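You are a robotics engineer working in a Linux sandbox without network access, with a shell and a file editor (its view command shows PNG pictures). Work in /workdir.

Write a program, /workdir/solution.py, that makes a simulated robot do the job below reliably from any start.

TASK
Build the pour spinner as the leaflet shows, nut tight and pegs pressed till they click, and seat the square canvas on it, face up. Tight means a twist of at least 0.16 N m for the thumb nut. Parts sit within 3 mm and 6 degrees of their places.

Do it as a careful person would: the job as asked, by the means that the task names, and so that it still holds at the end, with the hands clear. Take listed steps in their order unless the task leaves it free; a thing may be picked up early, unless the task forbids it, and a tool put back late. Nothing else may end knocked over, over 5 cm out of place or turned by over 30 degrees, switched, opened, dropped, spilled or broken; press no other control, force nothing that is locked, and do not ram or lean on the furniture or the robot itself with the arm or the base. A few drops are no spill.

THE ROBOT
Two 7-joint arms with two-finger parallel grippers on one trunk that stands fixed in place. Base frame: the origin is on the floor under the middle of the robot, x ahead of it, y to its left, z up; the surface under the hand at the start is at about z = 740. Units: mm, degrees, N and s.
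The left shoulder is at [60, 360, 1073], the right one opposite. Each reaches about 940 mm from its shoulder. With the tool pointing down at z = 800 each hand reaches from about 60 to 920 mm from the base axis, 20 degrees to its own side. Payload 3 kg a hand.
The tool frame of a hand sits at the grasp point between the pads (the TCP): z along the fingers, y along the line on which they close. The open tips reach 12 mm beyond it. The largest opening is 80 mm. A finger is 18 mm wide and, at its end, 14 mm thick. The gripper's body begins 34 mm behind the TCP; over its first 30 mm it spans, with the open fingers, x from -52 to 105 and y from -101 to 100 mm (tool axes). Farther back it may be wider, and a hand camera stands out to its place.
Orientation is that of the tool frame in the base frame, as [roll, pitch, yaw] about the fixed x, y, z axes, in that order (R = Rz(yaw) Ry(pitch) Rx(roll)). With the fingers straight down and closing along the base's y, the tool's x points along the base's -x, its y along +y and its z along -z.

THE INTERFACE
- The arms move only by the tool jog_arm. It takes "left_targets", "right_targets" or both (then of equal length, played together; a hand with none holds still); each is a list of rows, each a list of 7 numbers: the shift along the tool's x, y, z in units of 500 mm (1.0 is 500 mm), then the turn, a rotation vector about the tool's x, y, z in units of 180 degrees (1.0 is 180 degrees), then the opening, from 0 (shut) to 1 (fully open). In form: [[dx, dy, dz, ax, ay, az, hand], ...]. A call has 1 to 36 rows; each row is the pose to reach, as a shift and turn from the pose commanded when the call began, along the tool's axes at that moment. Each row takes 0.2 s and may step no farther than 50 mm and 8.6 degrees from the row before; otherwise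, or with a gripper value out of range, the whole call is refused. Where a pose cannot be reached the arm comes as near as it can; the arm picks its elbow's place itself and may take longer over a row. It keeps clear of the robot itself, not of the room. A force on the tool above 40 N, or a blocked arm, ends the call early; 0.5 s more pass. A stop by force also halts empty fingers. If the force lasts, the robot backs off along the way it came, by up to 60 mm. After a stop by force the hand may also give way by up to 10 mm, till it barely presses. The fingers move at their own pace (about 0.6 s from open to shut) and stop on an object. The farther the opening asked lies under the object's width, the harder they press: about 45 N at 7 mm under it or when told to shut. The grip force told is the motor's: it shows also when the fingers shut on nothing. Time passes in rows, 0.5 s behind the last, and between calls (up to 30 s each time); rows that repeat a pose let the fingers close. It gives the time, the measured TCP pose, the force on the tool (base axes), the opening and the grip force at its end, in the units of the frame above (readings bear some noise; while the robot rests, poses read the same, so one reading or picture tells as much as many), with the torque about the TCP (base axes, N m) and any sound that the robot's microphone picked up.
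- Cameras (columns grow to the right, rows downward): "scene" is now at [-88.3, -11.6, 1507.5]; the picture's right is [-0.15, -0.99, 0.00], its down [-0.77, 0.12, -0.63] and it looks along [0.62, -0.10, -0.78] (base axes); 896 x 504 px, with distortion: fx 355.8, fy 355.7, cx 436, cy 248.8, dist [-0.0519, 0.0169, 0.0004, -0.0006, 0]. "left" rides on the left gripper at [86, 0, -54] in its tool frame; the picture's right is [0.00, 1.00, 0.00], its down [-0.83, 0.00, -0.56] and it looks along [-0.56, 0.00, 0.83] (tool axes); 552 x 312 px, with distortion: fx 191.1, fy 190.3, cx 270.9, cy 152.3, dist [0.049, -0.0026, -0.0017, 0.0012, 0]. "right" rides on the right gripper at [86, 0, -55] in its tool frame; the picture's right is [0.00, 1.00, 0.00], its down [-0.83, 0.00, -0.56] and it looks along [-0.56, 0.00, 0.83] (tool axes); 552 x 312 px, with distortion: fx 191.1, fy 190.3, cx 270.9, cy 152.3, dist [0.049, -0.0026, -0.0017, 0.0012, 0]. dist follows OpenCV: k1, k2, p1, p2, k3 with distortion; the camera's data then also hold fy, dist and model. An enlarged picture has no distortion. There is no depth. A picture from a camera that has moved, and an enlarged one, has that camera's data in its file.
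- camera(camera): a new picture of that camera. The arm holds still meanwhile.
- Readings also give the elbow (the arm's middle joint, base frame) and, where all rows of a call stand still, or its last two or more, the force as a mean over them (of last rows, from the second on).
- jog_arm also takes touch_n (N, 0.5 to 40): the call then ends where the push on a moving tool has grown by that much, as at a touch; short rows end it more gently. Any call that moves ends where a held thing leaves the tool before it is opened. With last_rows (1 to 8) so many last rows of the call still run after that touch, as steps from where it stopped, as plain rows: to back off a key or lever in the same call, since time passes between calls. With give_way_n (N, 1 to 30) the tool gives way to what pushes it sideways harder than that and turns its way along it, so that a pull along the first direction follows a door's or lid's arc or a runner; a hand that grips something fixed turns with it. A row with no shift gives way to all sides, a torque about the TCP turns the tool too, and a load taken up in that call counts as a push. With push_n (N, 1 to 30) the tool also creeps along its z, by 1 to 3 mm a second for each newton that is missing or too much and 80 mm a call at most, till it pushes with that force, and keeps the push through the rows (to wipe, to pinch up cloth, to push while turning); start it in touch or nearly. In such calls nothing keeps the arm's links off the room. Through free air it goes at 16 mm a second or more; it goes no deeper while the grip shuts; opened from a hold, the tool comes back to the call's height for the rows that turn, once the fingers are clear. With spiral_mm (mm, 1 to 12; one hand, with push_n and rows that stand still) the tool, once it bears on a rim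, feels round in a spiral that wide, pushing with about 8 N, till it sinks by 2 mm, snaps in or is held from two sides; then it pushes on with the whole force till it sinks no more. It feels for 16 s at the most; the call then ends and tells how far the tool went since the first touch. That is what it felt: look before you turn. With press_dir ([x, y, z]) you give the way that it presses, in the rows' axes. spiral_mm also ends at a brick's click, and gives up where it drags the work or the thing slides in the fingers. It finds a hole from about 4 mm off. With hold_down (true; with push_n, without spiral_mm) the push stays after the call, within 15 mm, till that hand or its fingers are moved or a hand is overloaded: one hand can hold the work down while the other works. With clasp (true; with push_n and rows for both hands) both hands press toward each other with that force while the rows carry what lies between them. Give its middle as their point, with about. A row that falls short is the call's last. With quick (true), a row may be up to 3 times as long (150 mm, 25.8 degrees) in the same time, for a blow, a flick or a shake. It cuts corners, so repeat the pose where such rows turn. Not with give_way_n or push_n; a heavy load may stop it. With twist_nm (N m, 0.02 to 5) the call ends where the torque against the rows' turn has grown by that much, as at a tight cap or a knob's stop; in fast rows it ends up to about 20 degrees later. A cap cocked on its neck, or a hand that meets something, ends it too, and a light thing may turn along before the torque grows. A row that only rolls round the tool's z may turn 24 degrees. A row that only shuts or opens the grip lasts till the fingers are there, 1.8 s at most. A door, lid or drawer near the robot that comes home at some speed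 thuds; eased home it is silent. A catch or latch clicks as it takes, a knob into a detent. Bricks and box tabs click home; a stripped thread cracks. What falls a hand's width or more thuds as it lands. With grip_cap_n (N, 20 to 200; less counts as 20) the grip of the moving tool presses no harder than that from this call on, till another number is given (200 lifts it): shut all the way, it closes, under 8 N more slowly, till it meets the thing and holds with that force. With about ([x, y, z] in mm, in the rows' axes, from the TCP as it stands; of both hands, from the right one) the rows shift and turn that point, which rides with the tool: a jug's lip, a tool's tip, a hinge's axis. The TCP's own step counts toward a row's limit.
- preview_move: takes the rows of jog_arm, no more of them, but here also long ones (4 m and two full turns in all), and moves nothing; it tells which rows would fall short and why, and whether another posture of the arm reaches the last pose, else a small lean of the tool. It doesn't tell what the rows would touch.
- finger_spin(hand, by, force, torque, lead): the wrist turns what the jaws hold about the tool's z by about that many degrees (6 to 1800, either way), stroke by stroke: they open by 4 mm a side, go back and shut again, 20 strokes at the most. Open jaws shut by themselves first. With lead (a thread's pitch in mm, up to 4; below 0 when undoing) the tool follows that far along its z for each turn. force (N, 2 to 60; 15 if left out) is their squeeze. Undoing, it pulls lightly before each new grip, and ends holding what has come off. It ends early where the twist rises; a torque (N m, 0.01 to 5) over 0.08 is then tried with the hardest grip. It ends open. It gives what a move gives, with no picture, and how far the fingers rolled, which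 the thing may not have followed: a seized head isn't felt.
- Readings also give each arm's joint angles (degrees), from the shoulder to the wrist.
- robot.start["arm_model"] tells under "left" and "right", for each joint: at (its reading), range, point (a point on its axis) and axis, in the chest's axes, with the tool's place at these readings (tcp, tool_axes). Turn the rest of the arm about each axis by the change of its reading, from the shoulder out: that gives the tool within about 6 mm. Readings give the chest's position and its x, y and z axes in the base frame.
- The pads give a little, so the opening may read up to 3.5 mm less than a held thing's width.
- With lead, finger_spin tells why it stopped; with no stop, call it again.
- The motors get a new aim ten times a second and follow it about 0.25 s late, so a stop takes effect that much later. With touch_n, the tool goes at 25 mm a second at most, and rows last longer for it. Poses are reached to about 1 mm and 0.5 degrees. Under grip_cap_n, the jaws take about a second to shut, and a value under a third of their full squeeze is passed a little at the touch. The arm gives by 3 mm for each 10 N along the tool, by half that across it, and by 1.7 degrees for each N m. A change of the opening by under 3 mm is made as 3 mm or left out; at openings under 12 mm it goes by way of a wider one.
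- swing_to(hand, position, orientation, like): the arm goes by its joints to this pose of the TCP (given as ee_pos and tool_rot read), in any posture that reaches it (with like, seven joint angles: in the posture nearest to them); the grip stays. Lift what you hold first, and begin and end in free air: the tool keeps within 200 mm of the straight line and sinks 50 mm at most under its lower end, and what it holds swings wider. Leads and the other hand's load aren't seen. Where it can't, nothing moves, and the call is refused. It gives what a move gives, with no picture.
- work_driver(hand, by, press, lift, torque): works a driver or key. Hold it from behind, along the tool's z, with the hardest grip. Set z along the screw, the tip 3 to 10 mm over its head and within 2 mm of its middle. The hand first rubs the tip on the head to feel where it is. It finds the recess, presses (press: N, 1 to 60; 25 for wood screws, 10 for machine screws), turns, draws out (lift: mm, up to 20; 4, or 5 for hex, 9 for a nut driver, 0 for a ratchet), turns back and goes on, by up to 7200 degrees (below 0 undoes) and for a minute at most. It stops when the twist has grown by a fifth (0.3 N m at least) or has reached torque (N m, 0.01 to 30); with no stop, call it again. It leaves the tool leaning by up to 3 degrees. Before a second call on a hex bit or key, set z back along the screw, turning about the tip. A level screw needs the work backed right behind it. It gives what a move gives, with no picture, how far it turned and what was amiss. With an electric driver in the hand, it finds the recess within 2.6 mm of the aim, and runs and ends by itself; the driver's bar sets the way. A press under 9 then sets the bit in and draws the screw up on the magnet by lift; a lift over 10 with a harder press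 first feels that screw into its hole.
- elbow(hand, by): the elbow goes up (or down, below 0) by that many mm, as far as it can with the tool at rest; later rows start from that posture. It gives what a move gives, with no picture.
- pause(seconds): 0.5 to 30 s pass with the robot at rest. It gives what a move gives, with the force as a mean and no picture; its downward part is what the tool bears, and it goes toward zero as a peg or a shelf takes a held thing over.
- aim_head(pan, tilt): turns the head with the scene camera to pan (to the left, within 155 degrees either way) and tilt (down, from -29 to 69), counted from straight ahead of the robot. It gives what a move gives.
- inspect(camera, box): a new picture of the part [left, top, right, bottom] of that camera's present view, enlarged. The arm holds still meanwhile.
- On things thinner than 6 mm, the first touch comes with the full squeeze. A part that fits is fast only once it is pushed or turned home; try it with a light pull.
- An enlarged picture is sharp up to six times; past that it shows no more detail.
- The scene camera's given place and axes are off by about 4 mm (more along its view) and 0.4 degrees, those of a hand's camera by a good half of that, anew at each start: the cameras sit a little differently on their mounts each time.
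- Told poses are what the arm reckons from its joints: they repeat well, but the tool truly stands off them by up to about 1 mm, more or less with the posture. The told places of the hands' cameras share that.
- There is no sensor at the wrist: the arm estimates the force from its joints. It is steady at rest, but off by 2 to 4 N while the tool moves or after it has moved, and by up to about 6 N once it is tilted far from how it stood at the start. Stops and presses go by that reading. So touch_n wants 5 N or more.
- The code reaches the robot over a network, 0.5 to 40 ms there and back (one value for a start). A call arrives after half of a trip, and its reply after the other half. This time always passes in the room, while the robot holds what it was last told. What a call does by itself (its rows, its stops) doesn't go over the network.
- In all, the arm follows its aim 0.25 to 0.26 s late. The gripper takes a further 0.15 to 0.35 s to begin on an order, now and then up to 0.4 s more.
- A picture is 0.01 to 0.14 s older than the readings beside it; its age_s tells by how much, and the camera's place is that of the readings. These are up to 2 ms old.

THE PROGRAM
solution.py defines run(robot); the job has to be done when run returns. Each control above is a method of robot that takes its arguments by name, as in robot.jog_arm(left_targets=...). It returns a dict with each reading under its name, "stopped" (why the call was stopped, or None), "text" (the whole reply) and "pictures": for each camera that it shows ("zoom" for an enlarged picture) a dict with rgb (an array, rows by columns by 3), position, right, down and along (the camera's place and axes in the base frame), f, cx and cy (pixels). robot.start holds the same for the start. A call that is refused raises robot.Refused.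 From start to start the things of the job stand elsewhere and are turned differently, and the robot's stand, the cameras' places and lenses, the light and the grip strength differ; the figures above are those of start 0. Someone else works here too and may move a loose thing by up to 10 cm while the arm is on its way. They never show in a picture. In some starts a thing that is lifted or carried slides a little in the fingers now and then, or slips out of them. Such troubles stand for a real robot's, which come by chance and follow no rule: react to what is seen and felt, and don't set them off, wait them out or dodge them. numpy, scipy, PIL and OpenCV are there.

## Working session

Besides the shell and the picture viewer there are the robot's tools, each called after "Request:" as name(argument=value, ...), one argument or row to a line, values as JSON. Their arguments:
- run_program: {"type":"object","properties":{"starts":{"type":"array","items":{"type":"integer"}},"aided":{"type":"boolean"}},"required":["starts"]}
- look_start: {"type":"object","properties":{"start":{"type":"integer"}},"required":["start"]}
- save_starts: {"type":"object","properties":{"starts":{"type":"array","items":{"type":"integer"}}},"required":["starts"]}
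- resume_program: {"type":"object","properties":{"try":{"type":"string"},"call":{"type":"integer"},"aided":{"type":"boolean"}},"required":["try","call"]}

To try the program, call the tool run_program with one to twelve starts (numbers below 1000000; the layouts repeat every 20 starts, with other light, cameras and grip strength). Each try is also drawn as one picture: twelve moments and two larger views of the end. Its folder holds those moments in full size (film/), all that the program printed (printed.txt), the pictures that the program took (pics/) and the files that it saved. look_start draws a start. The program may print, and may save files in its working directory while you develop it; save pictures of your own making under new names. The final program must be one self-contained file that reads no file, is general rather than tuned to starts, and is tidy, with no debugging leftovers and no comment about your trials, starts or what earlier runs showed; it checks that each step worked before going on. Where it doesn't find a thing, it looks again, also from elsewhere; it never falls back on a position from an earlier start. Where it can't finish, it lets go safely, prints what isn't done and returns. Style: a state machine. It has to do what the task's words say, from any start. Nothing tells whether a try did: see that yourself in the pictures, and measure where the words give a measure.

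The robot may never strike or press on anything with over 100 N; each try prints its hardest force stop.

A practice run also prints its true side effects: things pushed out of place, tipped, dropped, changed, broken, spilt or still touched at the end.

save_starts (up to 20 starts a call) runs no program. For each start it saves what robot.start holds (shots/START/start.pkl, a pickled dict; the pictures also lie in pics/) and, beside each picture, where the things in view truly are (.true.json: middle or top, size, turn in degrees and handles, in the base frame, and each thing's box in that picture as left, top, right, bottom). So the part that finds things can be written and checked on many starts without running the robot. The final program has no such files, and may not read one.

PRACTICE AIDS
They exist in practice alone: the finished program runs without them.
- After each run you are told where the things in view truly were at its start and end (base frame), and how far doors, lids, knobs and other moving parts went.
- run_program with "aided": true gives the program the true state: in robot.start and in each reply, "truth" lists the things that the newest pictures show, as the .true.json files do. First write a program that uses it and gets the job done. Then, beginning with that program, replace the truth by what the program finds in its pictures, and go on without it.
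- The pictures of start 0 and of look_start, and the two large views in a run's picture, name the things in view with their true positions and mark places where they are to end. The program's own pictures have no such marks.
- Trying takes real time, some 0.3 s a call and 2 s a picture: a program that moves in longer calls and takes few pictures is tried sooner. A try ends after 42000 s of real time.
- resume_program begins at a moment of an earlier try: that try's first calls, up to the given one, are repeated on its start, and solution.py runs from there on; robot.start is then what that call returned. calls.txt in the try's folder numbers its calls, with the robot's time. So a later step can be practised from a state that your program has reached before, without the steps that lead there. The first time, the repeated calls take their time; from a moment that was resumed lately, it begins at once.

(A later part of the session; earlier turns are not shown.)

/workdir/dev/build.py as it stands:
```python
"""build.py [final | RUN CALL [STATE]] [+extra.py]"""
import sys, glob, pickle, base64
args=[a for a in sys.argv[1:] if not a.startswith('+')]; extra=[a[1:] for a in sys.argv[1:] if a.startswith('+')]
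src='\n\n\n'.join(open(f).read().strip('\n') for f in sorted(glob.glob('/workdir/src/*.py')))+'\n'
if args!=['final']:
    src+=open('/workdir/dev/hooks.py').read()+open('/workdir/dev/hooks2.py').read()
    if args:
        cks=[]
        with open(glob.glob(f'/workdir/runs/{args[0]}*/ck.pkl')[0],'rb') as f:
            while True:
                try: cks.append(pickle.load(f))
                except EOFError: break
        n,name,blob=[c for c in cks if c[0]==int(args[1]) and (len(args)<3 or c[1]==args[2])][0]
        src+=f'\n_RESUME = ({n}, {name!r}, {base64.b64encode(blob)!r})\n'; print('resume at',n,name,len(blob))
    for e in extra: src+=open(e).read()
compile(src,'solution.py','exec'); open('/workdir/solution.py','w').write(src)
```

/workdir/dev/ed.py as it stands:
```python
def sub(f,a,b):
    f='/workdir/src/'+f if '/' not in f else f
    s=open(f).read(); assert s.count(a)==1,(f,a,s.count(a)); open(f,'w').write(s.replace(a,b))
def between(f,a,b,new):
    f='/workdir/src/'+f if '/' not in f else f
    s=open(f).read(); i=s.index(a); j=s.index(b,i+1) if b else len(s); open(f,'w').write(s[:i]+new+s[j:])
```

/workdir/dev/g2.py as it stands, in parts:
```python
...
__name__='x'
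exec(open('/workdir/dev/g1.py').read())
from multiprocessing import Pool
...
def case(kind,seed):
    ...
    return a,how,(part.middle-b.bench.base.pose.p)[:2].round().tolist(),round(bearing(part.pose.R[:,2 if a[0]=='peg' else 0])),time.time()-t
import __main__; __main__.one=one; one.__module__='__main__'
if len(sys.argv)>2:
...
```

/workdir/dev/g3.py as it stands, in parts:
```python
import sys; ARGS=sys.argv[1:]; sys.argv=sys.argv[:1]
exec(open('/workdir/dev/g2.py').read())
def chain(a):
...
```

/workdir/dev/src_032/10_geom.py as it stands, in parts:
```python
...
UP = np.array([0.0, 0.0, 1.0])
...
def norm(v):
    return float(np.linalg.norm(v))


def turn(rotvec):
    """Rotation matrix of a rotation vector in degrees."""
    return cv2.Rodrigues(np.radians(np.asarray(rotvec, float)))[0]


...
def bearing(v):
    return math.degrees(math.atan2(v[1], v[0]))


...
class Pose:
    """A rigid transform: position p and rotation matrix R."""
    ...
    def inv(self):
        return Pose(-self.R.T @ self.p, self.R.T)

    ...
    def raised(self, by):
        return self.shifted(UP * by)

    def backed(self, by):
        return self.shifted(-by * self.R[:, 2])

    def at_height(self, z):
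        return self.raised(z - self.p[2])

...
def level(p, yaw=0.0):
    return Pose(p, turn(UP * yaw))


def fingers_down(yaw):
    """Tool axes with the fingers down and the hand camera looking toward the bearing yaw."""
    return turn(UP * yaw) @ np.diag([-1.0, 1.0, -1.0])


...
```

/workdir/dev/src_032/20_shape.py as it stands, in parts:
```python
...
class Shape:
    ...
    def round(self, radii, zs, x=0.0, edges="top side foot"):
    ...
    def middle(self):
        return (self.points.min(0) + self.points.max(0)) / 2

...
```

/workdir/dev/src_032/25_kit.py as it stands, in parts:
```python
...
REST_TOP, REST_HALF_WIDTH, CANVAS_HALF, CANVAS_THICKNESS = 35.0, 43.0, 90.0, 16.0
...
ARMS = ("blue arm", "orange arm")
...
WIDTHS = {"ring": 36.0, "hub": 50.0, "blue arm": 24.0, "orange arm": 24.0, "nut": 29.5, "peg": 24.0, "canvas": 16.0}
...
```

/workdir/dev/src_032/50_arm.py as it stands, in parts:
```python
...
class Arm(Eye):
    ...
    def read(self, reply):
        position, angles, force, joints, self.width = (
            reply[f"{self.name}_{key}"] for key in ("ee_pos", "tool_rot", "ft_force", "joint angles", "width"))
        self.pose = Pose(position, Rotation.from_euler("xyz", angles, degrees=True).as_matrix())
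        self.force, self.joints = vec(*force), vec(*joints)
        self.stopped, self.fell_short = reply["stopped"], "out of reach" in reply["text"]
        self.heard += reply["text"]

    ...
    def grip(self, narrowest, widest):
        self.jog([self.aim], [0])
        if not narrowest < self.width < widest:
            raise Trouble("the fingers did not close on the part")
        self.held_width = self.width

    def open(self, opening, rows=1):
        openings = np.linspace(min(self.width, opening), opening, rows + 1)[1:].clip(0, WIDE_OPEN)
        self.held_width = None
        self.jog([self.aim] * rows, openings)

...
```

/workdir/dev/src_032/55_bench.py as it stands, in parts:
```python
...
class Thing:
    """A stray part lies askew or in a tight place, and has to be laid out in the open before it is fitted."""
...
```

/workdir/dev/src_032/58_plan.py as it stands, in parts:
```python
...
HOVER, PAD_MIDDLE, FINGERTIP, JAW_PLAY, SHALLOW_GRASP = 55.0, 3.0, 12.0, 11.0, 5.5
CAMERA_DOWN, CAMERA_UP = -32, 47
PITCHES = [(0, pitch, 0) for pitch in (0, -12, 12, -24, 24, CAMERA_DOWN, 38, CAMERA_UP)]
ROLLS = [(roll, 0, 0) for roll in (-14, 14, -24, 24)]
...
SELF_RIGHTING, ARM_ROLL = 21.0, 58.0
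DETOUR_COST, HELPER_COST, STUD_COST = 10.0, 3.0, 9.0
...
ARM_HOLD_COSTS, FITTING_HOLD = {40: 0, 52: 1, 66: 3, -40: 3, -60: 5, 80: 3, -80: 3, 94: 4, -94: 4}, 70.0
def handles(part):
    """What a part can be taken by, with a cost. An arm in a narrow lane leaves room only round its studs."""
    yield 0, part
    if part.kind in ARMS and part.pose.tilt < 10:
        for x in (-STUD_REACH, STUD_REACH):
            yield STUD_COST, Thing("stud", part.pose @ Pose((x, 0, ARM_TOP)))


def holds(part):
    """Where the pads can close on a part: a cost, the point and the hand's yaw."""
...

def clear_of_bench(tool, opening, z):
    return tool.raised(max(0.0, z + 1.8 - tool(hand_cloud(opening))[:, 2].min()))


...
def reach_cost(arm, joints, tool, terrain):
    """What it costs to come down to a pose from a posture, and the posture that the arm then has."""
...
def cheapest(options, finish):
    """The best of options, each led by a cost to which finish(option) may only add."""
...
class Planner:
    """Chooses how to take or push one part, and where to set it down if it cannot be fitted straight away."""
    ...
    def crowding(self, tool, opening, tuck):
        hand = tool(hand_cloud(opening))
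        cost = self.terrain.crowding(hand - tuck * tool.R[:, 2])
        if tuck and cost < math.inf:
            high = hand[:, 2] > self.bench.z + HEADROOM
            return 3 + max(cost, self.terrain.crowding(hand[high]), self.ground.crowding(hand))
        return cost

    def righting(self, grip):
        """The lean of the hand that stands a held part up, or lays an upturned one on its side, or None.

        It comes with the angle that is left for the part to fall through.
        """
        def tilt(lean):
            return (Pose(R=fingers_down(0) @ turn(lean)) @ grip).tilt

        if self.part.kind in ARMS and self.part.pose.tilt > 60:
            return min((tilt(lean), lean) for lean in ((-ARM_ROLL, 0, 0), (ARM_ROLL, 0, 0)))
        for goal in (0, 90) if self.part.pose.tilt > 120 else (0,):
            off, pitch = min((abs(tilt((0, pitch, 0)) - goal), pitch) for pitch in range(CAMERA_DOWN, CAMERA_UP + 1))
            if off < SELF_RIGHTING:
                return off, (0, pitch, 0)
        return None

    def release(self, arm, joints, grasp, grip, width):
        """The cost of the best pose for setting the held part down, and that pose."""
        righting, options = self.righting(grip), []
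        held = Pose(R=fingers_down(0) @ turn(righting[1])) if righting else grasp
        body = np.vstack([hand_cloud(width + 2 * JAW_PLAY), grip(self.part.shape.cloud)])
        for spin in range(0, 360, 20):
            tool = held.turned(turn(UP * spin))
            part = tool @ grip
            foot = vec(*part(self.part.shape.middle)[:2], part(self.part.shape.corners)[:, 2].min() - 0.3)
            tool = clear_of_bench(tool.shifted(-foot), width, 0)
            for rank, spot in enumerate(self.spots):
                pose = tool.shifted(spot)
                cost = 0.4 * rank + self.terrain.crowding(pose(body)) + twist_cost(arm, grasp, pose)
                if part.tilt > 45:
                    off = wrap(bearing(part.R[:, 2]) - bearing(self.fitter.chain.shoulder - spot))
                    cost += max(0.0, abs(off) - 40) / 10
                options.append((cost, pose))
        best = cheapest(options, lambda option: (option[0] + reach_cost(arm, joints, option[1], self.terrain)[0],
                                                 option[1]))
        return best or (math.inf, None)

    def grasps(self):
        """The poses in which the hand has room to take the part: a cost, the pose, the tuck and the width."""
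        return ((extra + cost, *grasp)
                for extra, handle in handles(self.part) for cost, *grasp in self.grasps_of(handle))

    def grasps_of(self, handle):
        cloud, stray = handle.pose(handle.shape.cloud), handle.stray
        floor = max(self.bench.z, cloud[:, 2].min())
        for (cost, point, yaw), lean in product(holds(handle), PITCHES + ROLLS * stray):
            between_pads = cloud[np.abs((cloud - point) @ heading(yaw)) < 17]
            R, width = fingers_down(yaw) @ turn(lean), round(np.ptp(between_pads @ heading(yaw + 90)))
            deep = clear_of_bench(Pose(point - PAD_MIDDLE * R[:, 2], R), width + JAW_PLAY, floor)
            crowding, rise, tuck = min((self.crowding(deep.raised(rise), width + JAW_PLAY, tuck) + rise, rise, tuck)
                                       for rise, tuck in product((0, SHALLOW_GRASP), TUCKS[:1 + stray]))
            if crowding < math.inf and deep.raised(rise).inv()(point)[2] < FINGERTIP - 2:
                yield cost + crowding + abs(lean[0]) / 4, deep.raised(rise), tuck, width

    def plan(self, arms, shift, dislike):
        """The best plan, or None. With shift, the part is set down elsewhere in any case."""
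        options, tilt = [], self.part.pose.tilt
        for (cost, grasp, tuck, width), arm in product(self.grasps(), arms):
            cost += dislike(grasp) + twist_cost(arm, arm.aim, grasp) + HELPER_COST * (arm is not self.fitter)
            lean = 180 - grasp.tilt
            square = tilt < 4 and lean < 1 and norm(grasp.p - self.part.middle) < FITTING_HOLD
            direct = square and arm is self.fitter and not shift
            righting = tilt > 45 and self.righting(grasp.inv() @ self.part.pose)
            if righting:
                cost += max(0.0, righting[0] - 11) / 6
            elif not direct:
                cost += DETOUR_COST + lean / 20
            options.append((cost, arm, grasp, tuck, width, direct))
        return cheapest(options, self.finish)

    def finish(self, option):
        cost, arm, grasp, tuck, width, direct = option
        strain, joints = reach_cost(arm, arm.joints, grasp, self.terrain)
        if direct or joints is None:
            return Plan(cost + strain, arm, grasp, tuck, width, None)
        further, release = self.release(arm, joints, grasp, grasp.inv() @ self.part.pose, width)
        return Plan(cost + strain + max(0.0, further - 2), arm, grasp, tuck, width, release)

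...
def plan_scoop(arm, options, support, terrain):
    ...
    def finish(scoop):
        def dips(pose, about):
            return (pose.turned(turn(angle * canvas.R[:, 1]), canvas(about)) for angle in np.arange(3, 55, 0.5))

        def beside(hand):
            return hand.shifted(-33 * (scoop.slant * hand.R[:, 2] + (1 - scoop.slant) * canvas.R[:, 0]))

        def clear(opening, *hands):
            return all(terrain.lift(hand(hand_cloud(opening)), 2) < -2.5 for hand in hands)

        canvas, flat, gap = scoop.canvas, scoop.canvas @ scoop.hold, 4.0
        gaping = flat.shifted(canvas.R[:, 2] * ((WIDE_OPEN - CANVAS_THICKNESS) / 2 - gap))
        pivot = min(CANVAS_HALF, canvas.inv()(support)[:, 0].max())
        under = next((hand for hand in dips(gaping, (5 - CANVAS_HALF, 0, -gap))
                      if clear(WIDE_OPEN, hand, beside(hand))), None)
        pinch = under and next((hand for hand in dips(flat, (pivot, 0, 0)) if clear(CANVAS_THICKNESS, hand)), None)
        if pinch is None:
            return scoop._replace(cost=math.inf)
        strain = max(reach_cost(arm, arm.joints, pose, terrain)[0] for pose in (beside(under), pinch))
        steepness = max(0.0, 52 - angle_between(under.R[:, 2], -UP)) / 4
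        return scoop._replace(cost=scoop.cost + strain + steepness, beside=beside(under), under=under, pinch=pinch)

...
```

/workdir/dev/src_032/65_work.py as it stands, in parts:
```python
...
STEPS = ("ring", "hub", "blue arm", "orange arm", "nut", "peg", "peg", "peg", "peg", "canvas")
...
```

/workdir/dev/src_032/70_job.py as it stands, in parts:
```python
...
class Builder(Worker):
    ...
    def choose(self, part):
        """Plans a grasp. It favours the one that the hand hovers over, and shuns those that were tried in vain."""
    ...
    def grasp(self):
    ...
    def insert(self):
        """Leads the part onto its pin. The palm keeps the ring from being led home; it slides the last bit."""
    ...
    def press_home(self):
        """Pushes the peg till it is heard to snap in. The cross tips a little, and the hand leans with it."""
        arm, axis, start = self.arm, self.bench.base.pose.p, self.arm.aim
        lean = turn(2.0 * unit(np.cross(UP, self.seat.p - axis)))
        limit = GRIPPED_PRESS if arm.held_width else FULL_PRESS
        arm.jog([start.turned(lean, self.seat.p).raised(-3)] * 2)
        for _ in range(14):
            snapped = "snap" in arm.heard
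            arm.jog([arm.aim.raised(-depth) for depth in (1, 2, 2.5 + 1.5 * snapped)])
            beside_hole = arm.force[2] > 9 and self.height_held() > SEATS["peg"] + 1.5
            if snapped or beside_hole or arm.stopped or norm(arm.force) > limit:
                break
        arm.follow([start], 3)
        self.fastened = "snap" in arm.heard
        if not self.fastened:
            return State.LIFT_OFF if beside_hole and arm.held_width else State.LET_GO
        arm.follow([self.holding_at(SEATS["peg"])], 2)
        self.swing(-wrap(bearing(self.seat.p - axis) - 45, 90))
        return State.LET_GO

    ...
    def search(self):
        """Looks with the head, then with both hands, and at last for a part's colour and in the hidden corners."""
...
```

```bash
cd /workdir && cat > dev/pq.py <<'EOF'
import sys,glob,re,numpy as np
S=[];X=[]
for run in sys.argv[1:]:
  for d in sorted(glob.glob(f'/workdir/runs/{run}*')):
    L=open(d+'/dev.txt').read().split('\n'); T={int(l.split()[0]):l for l in open(d+'/trace.txt')}
    for i,l in enumerate(L):
        m=re.match(r'\[(\d+)\] == press_home',l); lo=m and re.search(r"lower_to ([\d.]+) off",L[i-1])
        if not lo: continue
        n=int(m[1]); e=next((int(re.match(r'\[(\d+)',x)[1]) for x in L[i+1:] if '==' in x),n)
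        g=lambda k:[np.array(eval(x)) for x in re.findall(r'\[([-\d., ]+)\]',T[k])[:3]]
        k=next((k for k in range(n+2,e+1) if g(k)[2][2]>9),None)
        if k: (S if any('snap' in T[j] for j in range(n,e+1)) else X).append(round(float(float(lo[1])+g(k)[0][2]-g(n)[0][2]),1))
print(len(S),sorted(S)[-14:]); print(len(X),sorted(X)[:22])
EOF
python3 dev/pq.py 025 027 028 030 032; python3 - <<'EOF'
import sys; sys.path.insert(0,'/workdir/dev')
from ed import *
sub('58_plan.py','''        pinch = under and next((hand for hand in dips(flat, (pivot, 0, 0)) if clear(CANVAS_THICKNESS, hand)), None)
''','''        pinch = under and next((hand for hand in dips(flat, (pivot, 0, 0))
                                if clear(CANVAS_THICKNESS, hand, hand.backed(18))), None)
''')
sub('58_plan.py','''    def release(self, arm, joints, grasp, grip, width):
        """The cost of the best pose for setting the held part down, and that pose."""
''','''    def awkwardness(self, part):
        """What it would cost to take a part again from straight above."""
        opening = WIDTHS[part.kind] + JAW_PLAY
        return min(20, *(cost + self.crowding(Pose(point + UP * PAD_MIDDLE, fingers_down(yaw)).raised(3), opening, 0)
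                         for cost, point, yaw in holds(part) if norm(point - part.middle) < FITTING_HOLD))

    def release(self, arm, joints, grasp, grip, width):
        """The cost of the best pose for setting the held part down, and that pose."""
        def finish(option):
            cost, pose = option
            strain, _ = reach_cost(arm, joints, pose, self.terrain)
            return cost + strain + self.awkwardness(Thing(self.part.kind, pose @ grip)), pose

''')
between('58_plan.py','''        best = cheapest(options, lambda option''','''    def grasps(self)''','''        return cheapest(options, finish) or (math.inf, None)

''')
sub('58_plan.py','Pose(point + UP * PAD_MIDDLE, fingers_down(yaw)).raised(3)','Pose(point + 6 * UP, fingers_down(yaw))')
EOF
cat > dev/g6.py <<'EOF'
# MC: how many detours till a direct grasp
import sys; ARGS=sys.argv[1:]; sys.argv=sys.argv[:1]
exec(open('/workdir/dev/g2.py').read())
def chain(a):
    b,part=case(*a); B=b.bench; b.part=part; b.step=STEPS.index(a[0]); t=time.time()
    for k in range(6):
        p=b.choose(part)
        if p is None: return a,'none%d'%k,0
        if p.release is None: return a,k,time.time()-t
        part.pose=p.release@p.grasp.inv()@part.pose
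        if part.pose.tilt<35: part.pose=level(part.pose.p,part.pose.yaw).at_height(B.z)
    return a,'loop',0
__main__.chain=chain; chain.__module__='__main__'
for kind in ARGS[1:]:
    with Pool(2) as p: out=p.map(chain,[(kind,s) for s in range(int(ARGS[0]))],chunksize=2)
    print(kind,dict(Counter(o[1] for o in out)),'%.1fs'%max(o[2] for o in out),[(o[0][1],o[1]) for o in out if o[1] in('loop','none1','none2',3,4,5)],flush=True)
EOF
time timeout 570 python3 dev/g6.py 120 "blue arm" "orange arm" hub ring nut peg
```

```text
206 [66.9, 66.9, 66.9, 67.0, 67.1, 67.1, 67.1, 67.2, 67.5, 67.6, 67.6, 67.7, 67.7, 67.9]
41 [65.1, 65.7, 65.7, 66.3, 66.8, 69.5, 69.9, 70.0, 70.0, 70.1, 70.2, 70.3, 70.4, 70.5, 70.5, 70.7, 70.8, 70.8, 70.9, 71.0, 71.0, 71.0]
blue arm {1: 40, 0: 80} 2.3s []
orange arm {1: 35, 0: 85} 2.2s []
hub {0: 84, 'none0': 12, 1: 24} 0.5s []
ring {1: 27, 0: 90, 'none0': 3} 1.1s []
nut {1: 28, 0: 86, 'none0': 6} 1.1s []
peg {2: 70, 1: 26, 'loop': 10, 'none0': 14} 2.0s [(5, 'loop'), (12, 'loop'), (17, 'loop'), (20, 'loop'), (41, 'loop'), (44, 'loop'), (48, 'loop'), (53, 'loop'), (68, 'loop'), (108, 'loop')]
real	3m49.680s
user	7m27.562s
sys	0m5.625s
```

```bash
cd /workdir && python3 - <<'EOF'
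import sys; sys.path.insert(0,'/workdir/dev')
from ed import *
sub('70_job.py','SEATS["peg"] + 1.5\n','SEATS["peg"] + 0.7\n')
EOF
cat > dev/g7.py <<'EOF'
import sys; ARGS=sys.argv[1:]; sys.argv=sys.argv[:1]
exec(open('/workdir/dev/g2.py').read())
for s in map(int,ARGS):
    b,part=case('peg',s); B=b.bench; b.part=part; b.step=5
    for k in range(4):
        p=b.choose(part); 
        if p is None or p.release is None: break
        g=p.grasp.inv()@part.pose; P=Planner(B,part,b.fitter)
        print(s,k,part.middle.round(),'tilt %.0f brg %.0f'%(part.pose.tilt,bearing(part.pose.R[:,2])),p.arm.name,'cost %.1f'%p.cost,'righting',P.righting(g),'rel %.1f'%P.release(p.arm,p.arm.joints,p.grasp,g,p.width)[0], sorted((round(c,1),round(P.righting(x.inv()@part.pose)[0]),round(reach_cost(b.fitter,b.fitter.joints,x,P.terrain)[0],1)) for c,x,*_ in P.grasps() if P.righting(x.inv()@part.pose)))
        part.pose=p.release@g
        if part.pose.tilt<35: part.pose=level(part.pose.p,part.pose.yaw).at_height(B.z)
EOF
python3 dev/g7.py 5 12 17 20
```

```text
5 0 [ 504. -112.  752.] tilt 90 brg 103 right cost 21.7 righting None rel 3.4 []
5 1 [340. 102. 752.] tilt 90 brg -157 right cost 16.3 righting None rel 0.4 [(0.0, 11, inf), (0.0, 11, inf), (0.0, 19, inf), (0.0, 20, inf)]
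5 2 [340. 102. 752.] tilt 90 brg -157 right cost 16.3 righting None rel 0.4 [(0.0, 11, inf), (0.0, 11, inf), (0.0, 19, inf), (0.0, 20, inf)]
5 3 [340. 102. 752.] tilt 90 brg -157 right cost 16.3 righting None rel 0.4 [(0.0, 11, inf), (0.0, 11, inf), (0.0, 19, inf), (0.0, 20, inf)]
12 0 [ 741. -227.  754.] tilt 90 brg 90 right cost 18.5 righting None rel 2.9 []
12 1 [342. 100. 754.] tilt 90 brg -150 right cost 16.3 righting None rel 0.4 [(0.0, 11, inf), (0.0, 11, inf), (0.0, 19, inf), (0.0, 20, inf)]
12 2 [342. 100. 754.] tilt 90 brg -150 right cost 16.3 righting None rel 0.4 [(0.0, 11, inf), (0.0, 11, inf), (0.0, 19, inf), (0.0, 20, inf)]
12 3 [342. 100. 754.] tilt 90 brg -150 right cost 16.3 righting None rel 0.4 [(0.0, 11, inf), (0.0, 11, inf), (0.0, 19, inf), (0.0, 20, inf)]
17 0 [ 547. -111.  752.] tilt 90 brg 133 right cost 24.4 righting None rel 2.6 []
17 1 [340. 102. 752.] tilt 90 brg -147 right cost 16.4 righting None rel 0.4 [(0.0, 11, inf), (0.0, 11, inf), (0.0, 19, inf), (0.0, 20, inf)]
17 2 [340. 102. 752.] tilt 90 brg -147 right cost 16.4 righting None rel 0.4 [(0.0, 11, inf), (0.0, 11, inf), (0.0, 19, inf), (0.0, 20, inf)]
17 3 [340. 102. 752.] tilt 90 brg -147 right cost 16.4 righting None rel 0.4 [(0.0, 11, inf), (0.0, 11, inf), (0.0, 19, inf), (0.0, 20, inf)]
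20 0 [ 509. -309.  753.] tilt 90 brg 109 right cost 18.5 righting None rel 3.1 []
20 1 [330. 108. 753.] tilt 90 brg -151 right cost 16.1 righting None rel 0.0 [(0.0, 11, inf), (0.0, 11, inf), (0.0, 19, inf), (0.0, 20, inf)]
20 2 [330. 108. 753.] tilt 90 brg -151 right cost 16.1 righting None rel 0.0 [(0.0, 11, inf), (0.0, 11, inf), (0.0, 19, inf), (0.0, 20, inf)]
20 3 [330. 108. 753.] tilt 90 brg -151 right cost 16.1 righting None rel 0.0 [(0.0, 11, inf), (0.0, 11, inf), (0.0, 19, inf), (0.0, 20, inf)]
```

```bash
cd /workdir && python3 - <<'EOF'
import sys; sys.path.insert(0,'/workdir/dev')
from ed import *
between('58_plan.py','''    def righting(self, grip):''','''    def release(self''','''    def awkwardness(self, part):
        """What it would cost the fitter to take a part again, so as to fit it or to stand it up."""
        arm, upright, options = self.fitter, part.pose.tilt < 45, []
        if upright:
            part = Thing(part.kind, level(part.pose.p, part.pose.yaw).at_height(self.bench.z))
        for cost, grasp, *_ in self.grasps_of(part, PITCHES[:1] if upright else PITCHES):
            if fit_to_mount(part, grasp) if upright else righting(part, grasp.inv() @ part.pose):
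                options.append((cost, grasp))
        best = cheapest(options, lambda option: [option[0] + reach_cost(arm, arm.joints, option[1], self.terrain)[0]])
        return min(best[0] if best else math.inf, 2 * DETOUR_COST)

''')
sub('58_plan.py','''def clear_of_bench(''','''def fit_to_mount(part, grasp):
    return part.pose.tilt < 4 and grasp.tilt > 179 and norm(grasp.p - part.middle) < FITTING_HOLD


def righting(part, grip):
    """The lean of the hand that stands a held part up, or lays an upturned one on its side, or None.

    It comes with the angle that is left for the part to fall through.
    """
    def tilts(leans):
        return np.degrees(np.arccos(-Rotation.from_rotvec(leans, degrees=True).apply(grip.R[:, 2])[:, 2].clip(-1, 1)))

    if part.kind in ARMS and part.pose.tilt > 60:
        leans = [(-ARM_ROLL, 0, 0), (ARM_ROLL, 0, 0)]
        return min(zip(tilts(leans), leans))
    leans = [(0, pitch, 0) for pitch in range(CAMERA_DOWN, CAMERA_UP + 1)]
    for goal in (0, 90) if part.pose.tilt > 120 else (0,):
        off, lean = min(zip(np.abs(tilts(leans) - goal), leans))
        if off < SELF_RIGHTING:
            return off, lean
    return None


def clear_of_bench(''')
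sub('58_plan.py','''        righting, options = self.righting(grip), []
        held = Pose(R=fingers_down(0) @ turn(righting[1])) if righting else grasp''','''        rights, options = righting(self.part, grip), []
        held = Pose(R=fingers_down(0) @ turn(rights[1])) if rights else grasp''')
between('58_plan.py','''            lean = 180 - grasp.tilt
''','''            options.append((cost, arm, grasp''','''            direct = fit_to_mount(part, grasp) and arm is self.fitter and not shift
            rights = part.pose.tilt > 45 and righting(part, grasp.inv() @ part.pose)
            if rights:
                cost += max(0.0, rights[0] - 11) / 6
            elif not direct:
                cost += DETOUR_COST + (180 - grasp.tilt) / 20
''')
sub('58_plan.py','options, tilt = [], self.part.pose.tilt','options, part = [], self.part')
sub('58_plan.py','''        return ((extra + cost, *grasp)
                for extra, handle in handles(self.part) for cost, *grasp in self.grasps_of(handle))

    def grasps_of(self, handle):''','''        return ((extra + cost, *grasp) for extra, handle in handles(self.part)
                for cost, *grasp in self.grasps_of(handle, PITCHES + ROLLS * handle.stray))

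    def grasps_of(self, handle, leans):''')
sub('58_plan.py','product(holds(handle), PITCHES + ROLLS * stray)','product(holds(handle), leans)')
EOF
sed -i 's/P.righting(/righting(part,/g' dev/g7.py; time timeout 570 python3 dev/g6.py 60 peg "blue arm"  hub nut
```

```text
peg {2: 36, 1: 16, 'none0': 8} 22.2s []
blue arm {1: 17, 0: 43} 12.4s []
hub {0: 42, 'none0': 4, 1: 14} 1.9s []
nut {1: 14, 0: 43, 'none0': 3} 37.0s []
real	6m19.703s
user	12m19.491s
sys	0m2.075s
```

```bash
cd /workdir && python3 - <<'EOF'
import sys; sys.path.insert(0,'/workdir/dev')
from ed import *
sub('58_plan.py','''        """What it would cost the fitter to take a part again, so as to fit it or to stand it up."""''','''        """What it would cost the fitter, beyond the usual, to take a part again to fit it or to stand it up."""''')
sub('58_plan.py','''        return min(best[0] if best else math.inf, 2 * DETOUR_COST)
''','''        return np.clip(best[0] - 3 if best else math.inf, 0, DETOUR_COST)
''')
sub('58_plan.py','''    def release(self, arm, joints, grasp, grip, width):''','''    def release(self, arm, joints, grasp, grip, width, foresight=True):''')
sub('58_plan.py','''            strain, _ = reach_cost(arm, joints, pose, self.terrain)
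            return cost + strain + self.awkwardness(Thing(self.part.kind, pose @ grip)), pose
''','''            cost += reach_cost(arm, joints, pose, self.terrain)[0]
            if foresight and cost < math.inf:
                cost += self.awkwardness(Thing(self.part.kind, pose @ grip))
            return cost, pose
''')
sub('58_plan.py','grasp.inv() @ self.part.pose, width)\n','grasp.inv() @ self.part.pose, width, foresight=False)\n')
sub('/workdir/dev/g6.py','part.pose=p.release@p.grasp.inv()@part.pose','g=p.grasp.inv()@part.pose; P=Planner(B,part,b.fitter); q=reach_cost(p.arm,p.arm.joints,p.grasp,P.terrain)[1]; part.pose=P.release(p.arm,q,p.grasp,g,p.width)[1]@g')
EOF
time timeout 570 python3 dev/g6.py 120 peg "blue arm"  hub nut
```

```text
peg {2: 80, 1: 26, 'none0': 14} 2.8s []
blue arm {1: 40, 0: 80} 2.8s []
hub {0: 84, 'none0': 12, 1: 24} 0.9s []
nut {1: 28, 0: 86, 'none0': 6} 2.3s []
real	3m34.019s
user	6m56.045s
sys	0m6.006s
```

```bash
cd /workdir && python3 dev/build.py final && python3 dev/lint.py; python3 dev/build.py && cp -r src dev/src_033
```

```text
2403 lines
```

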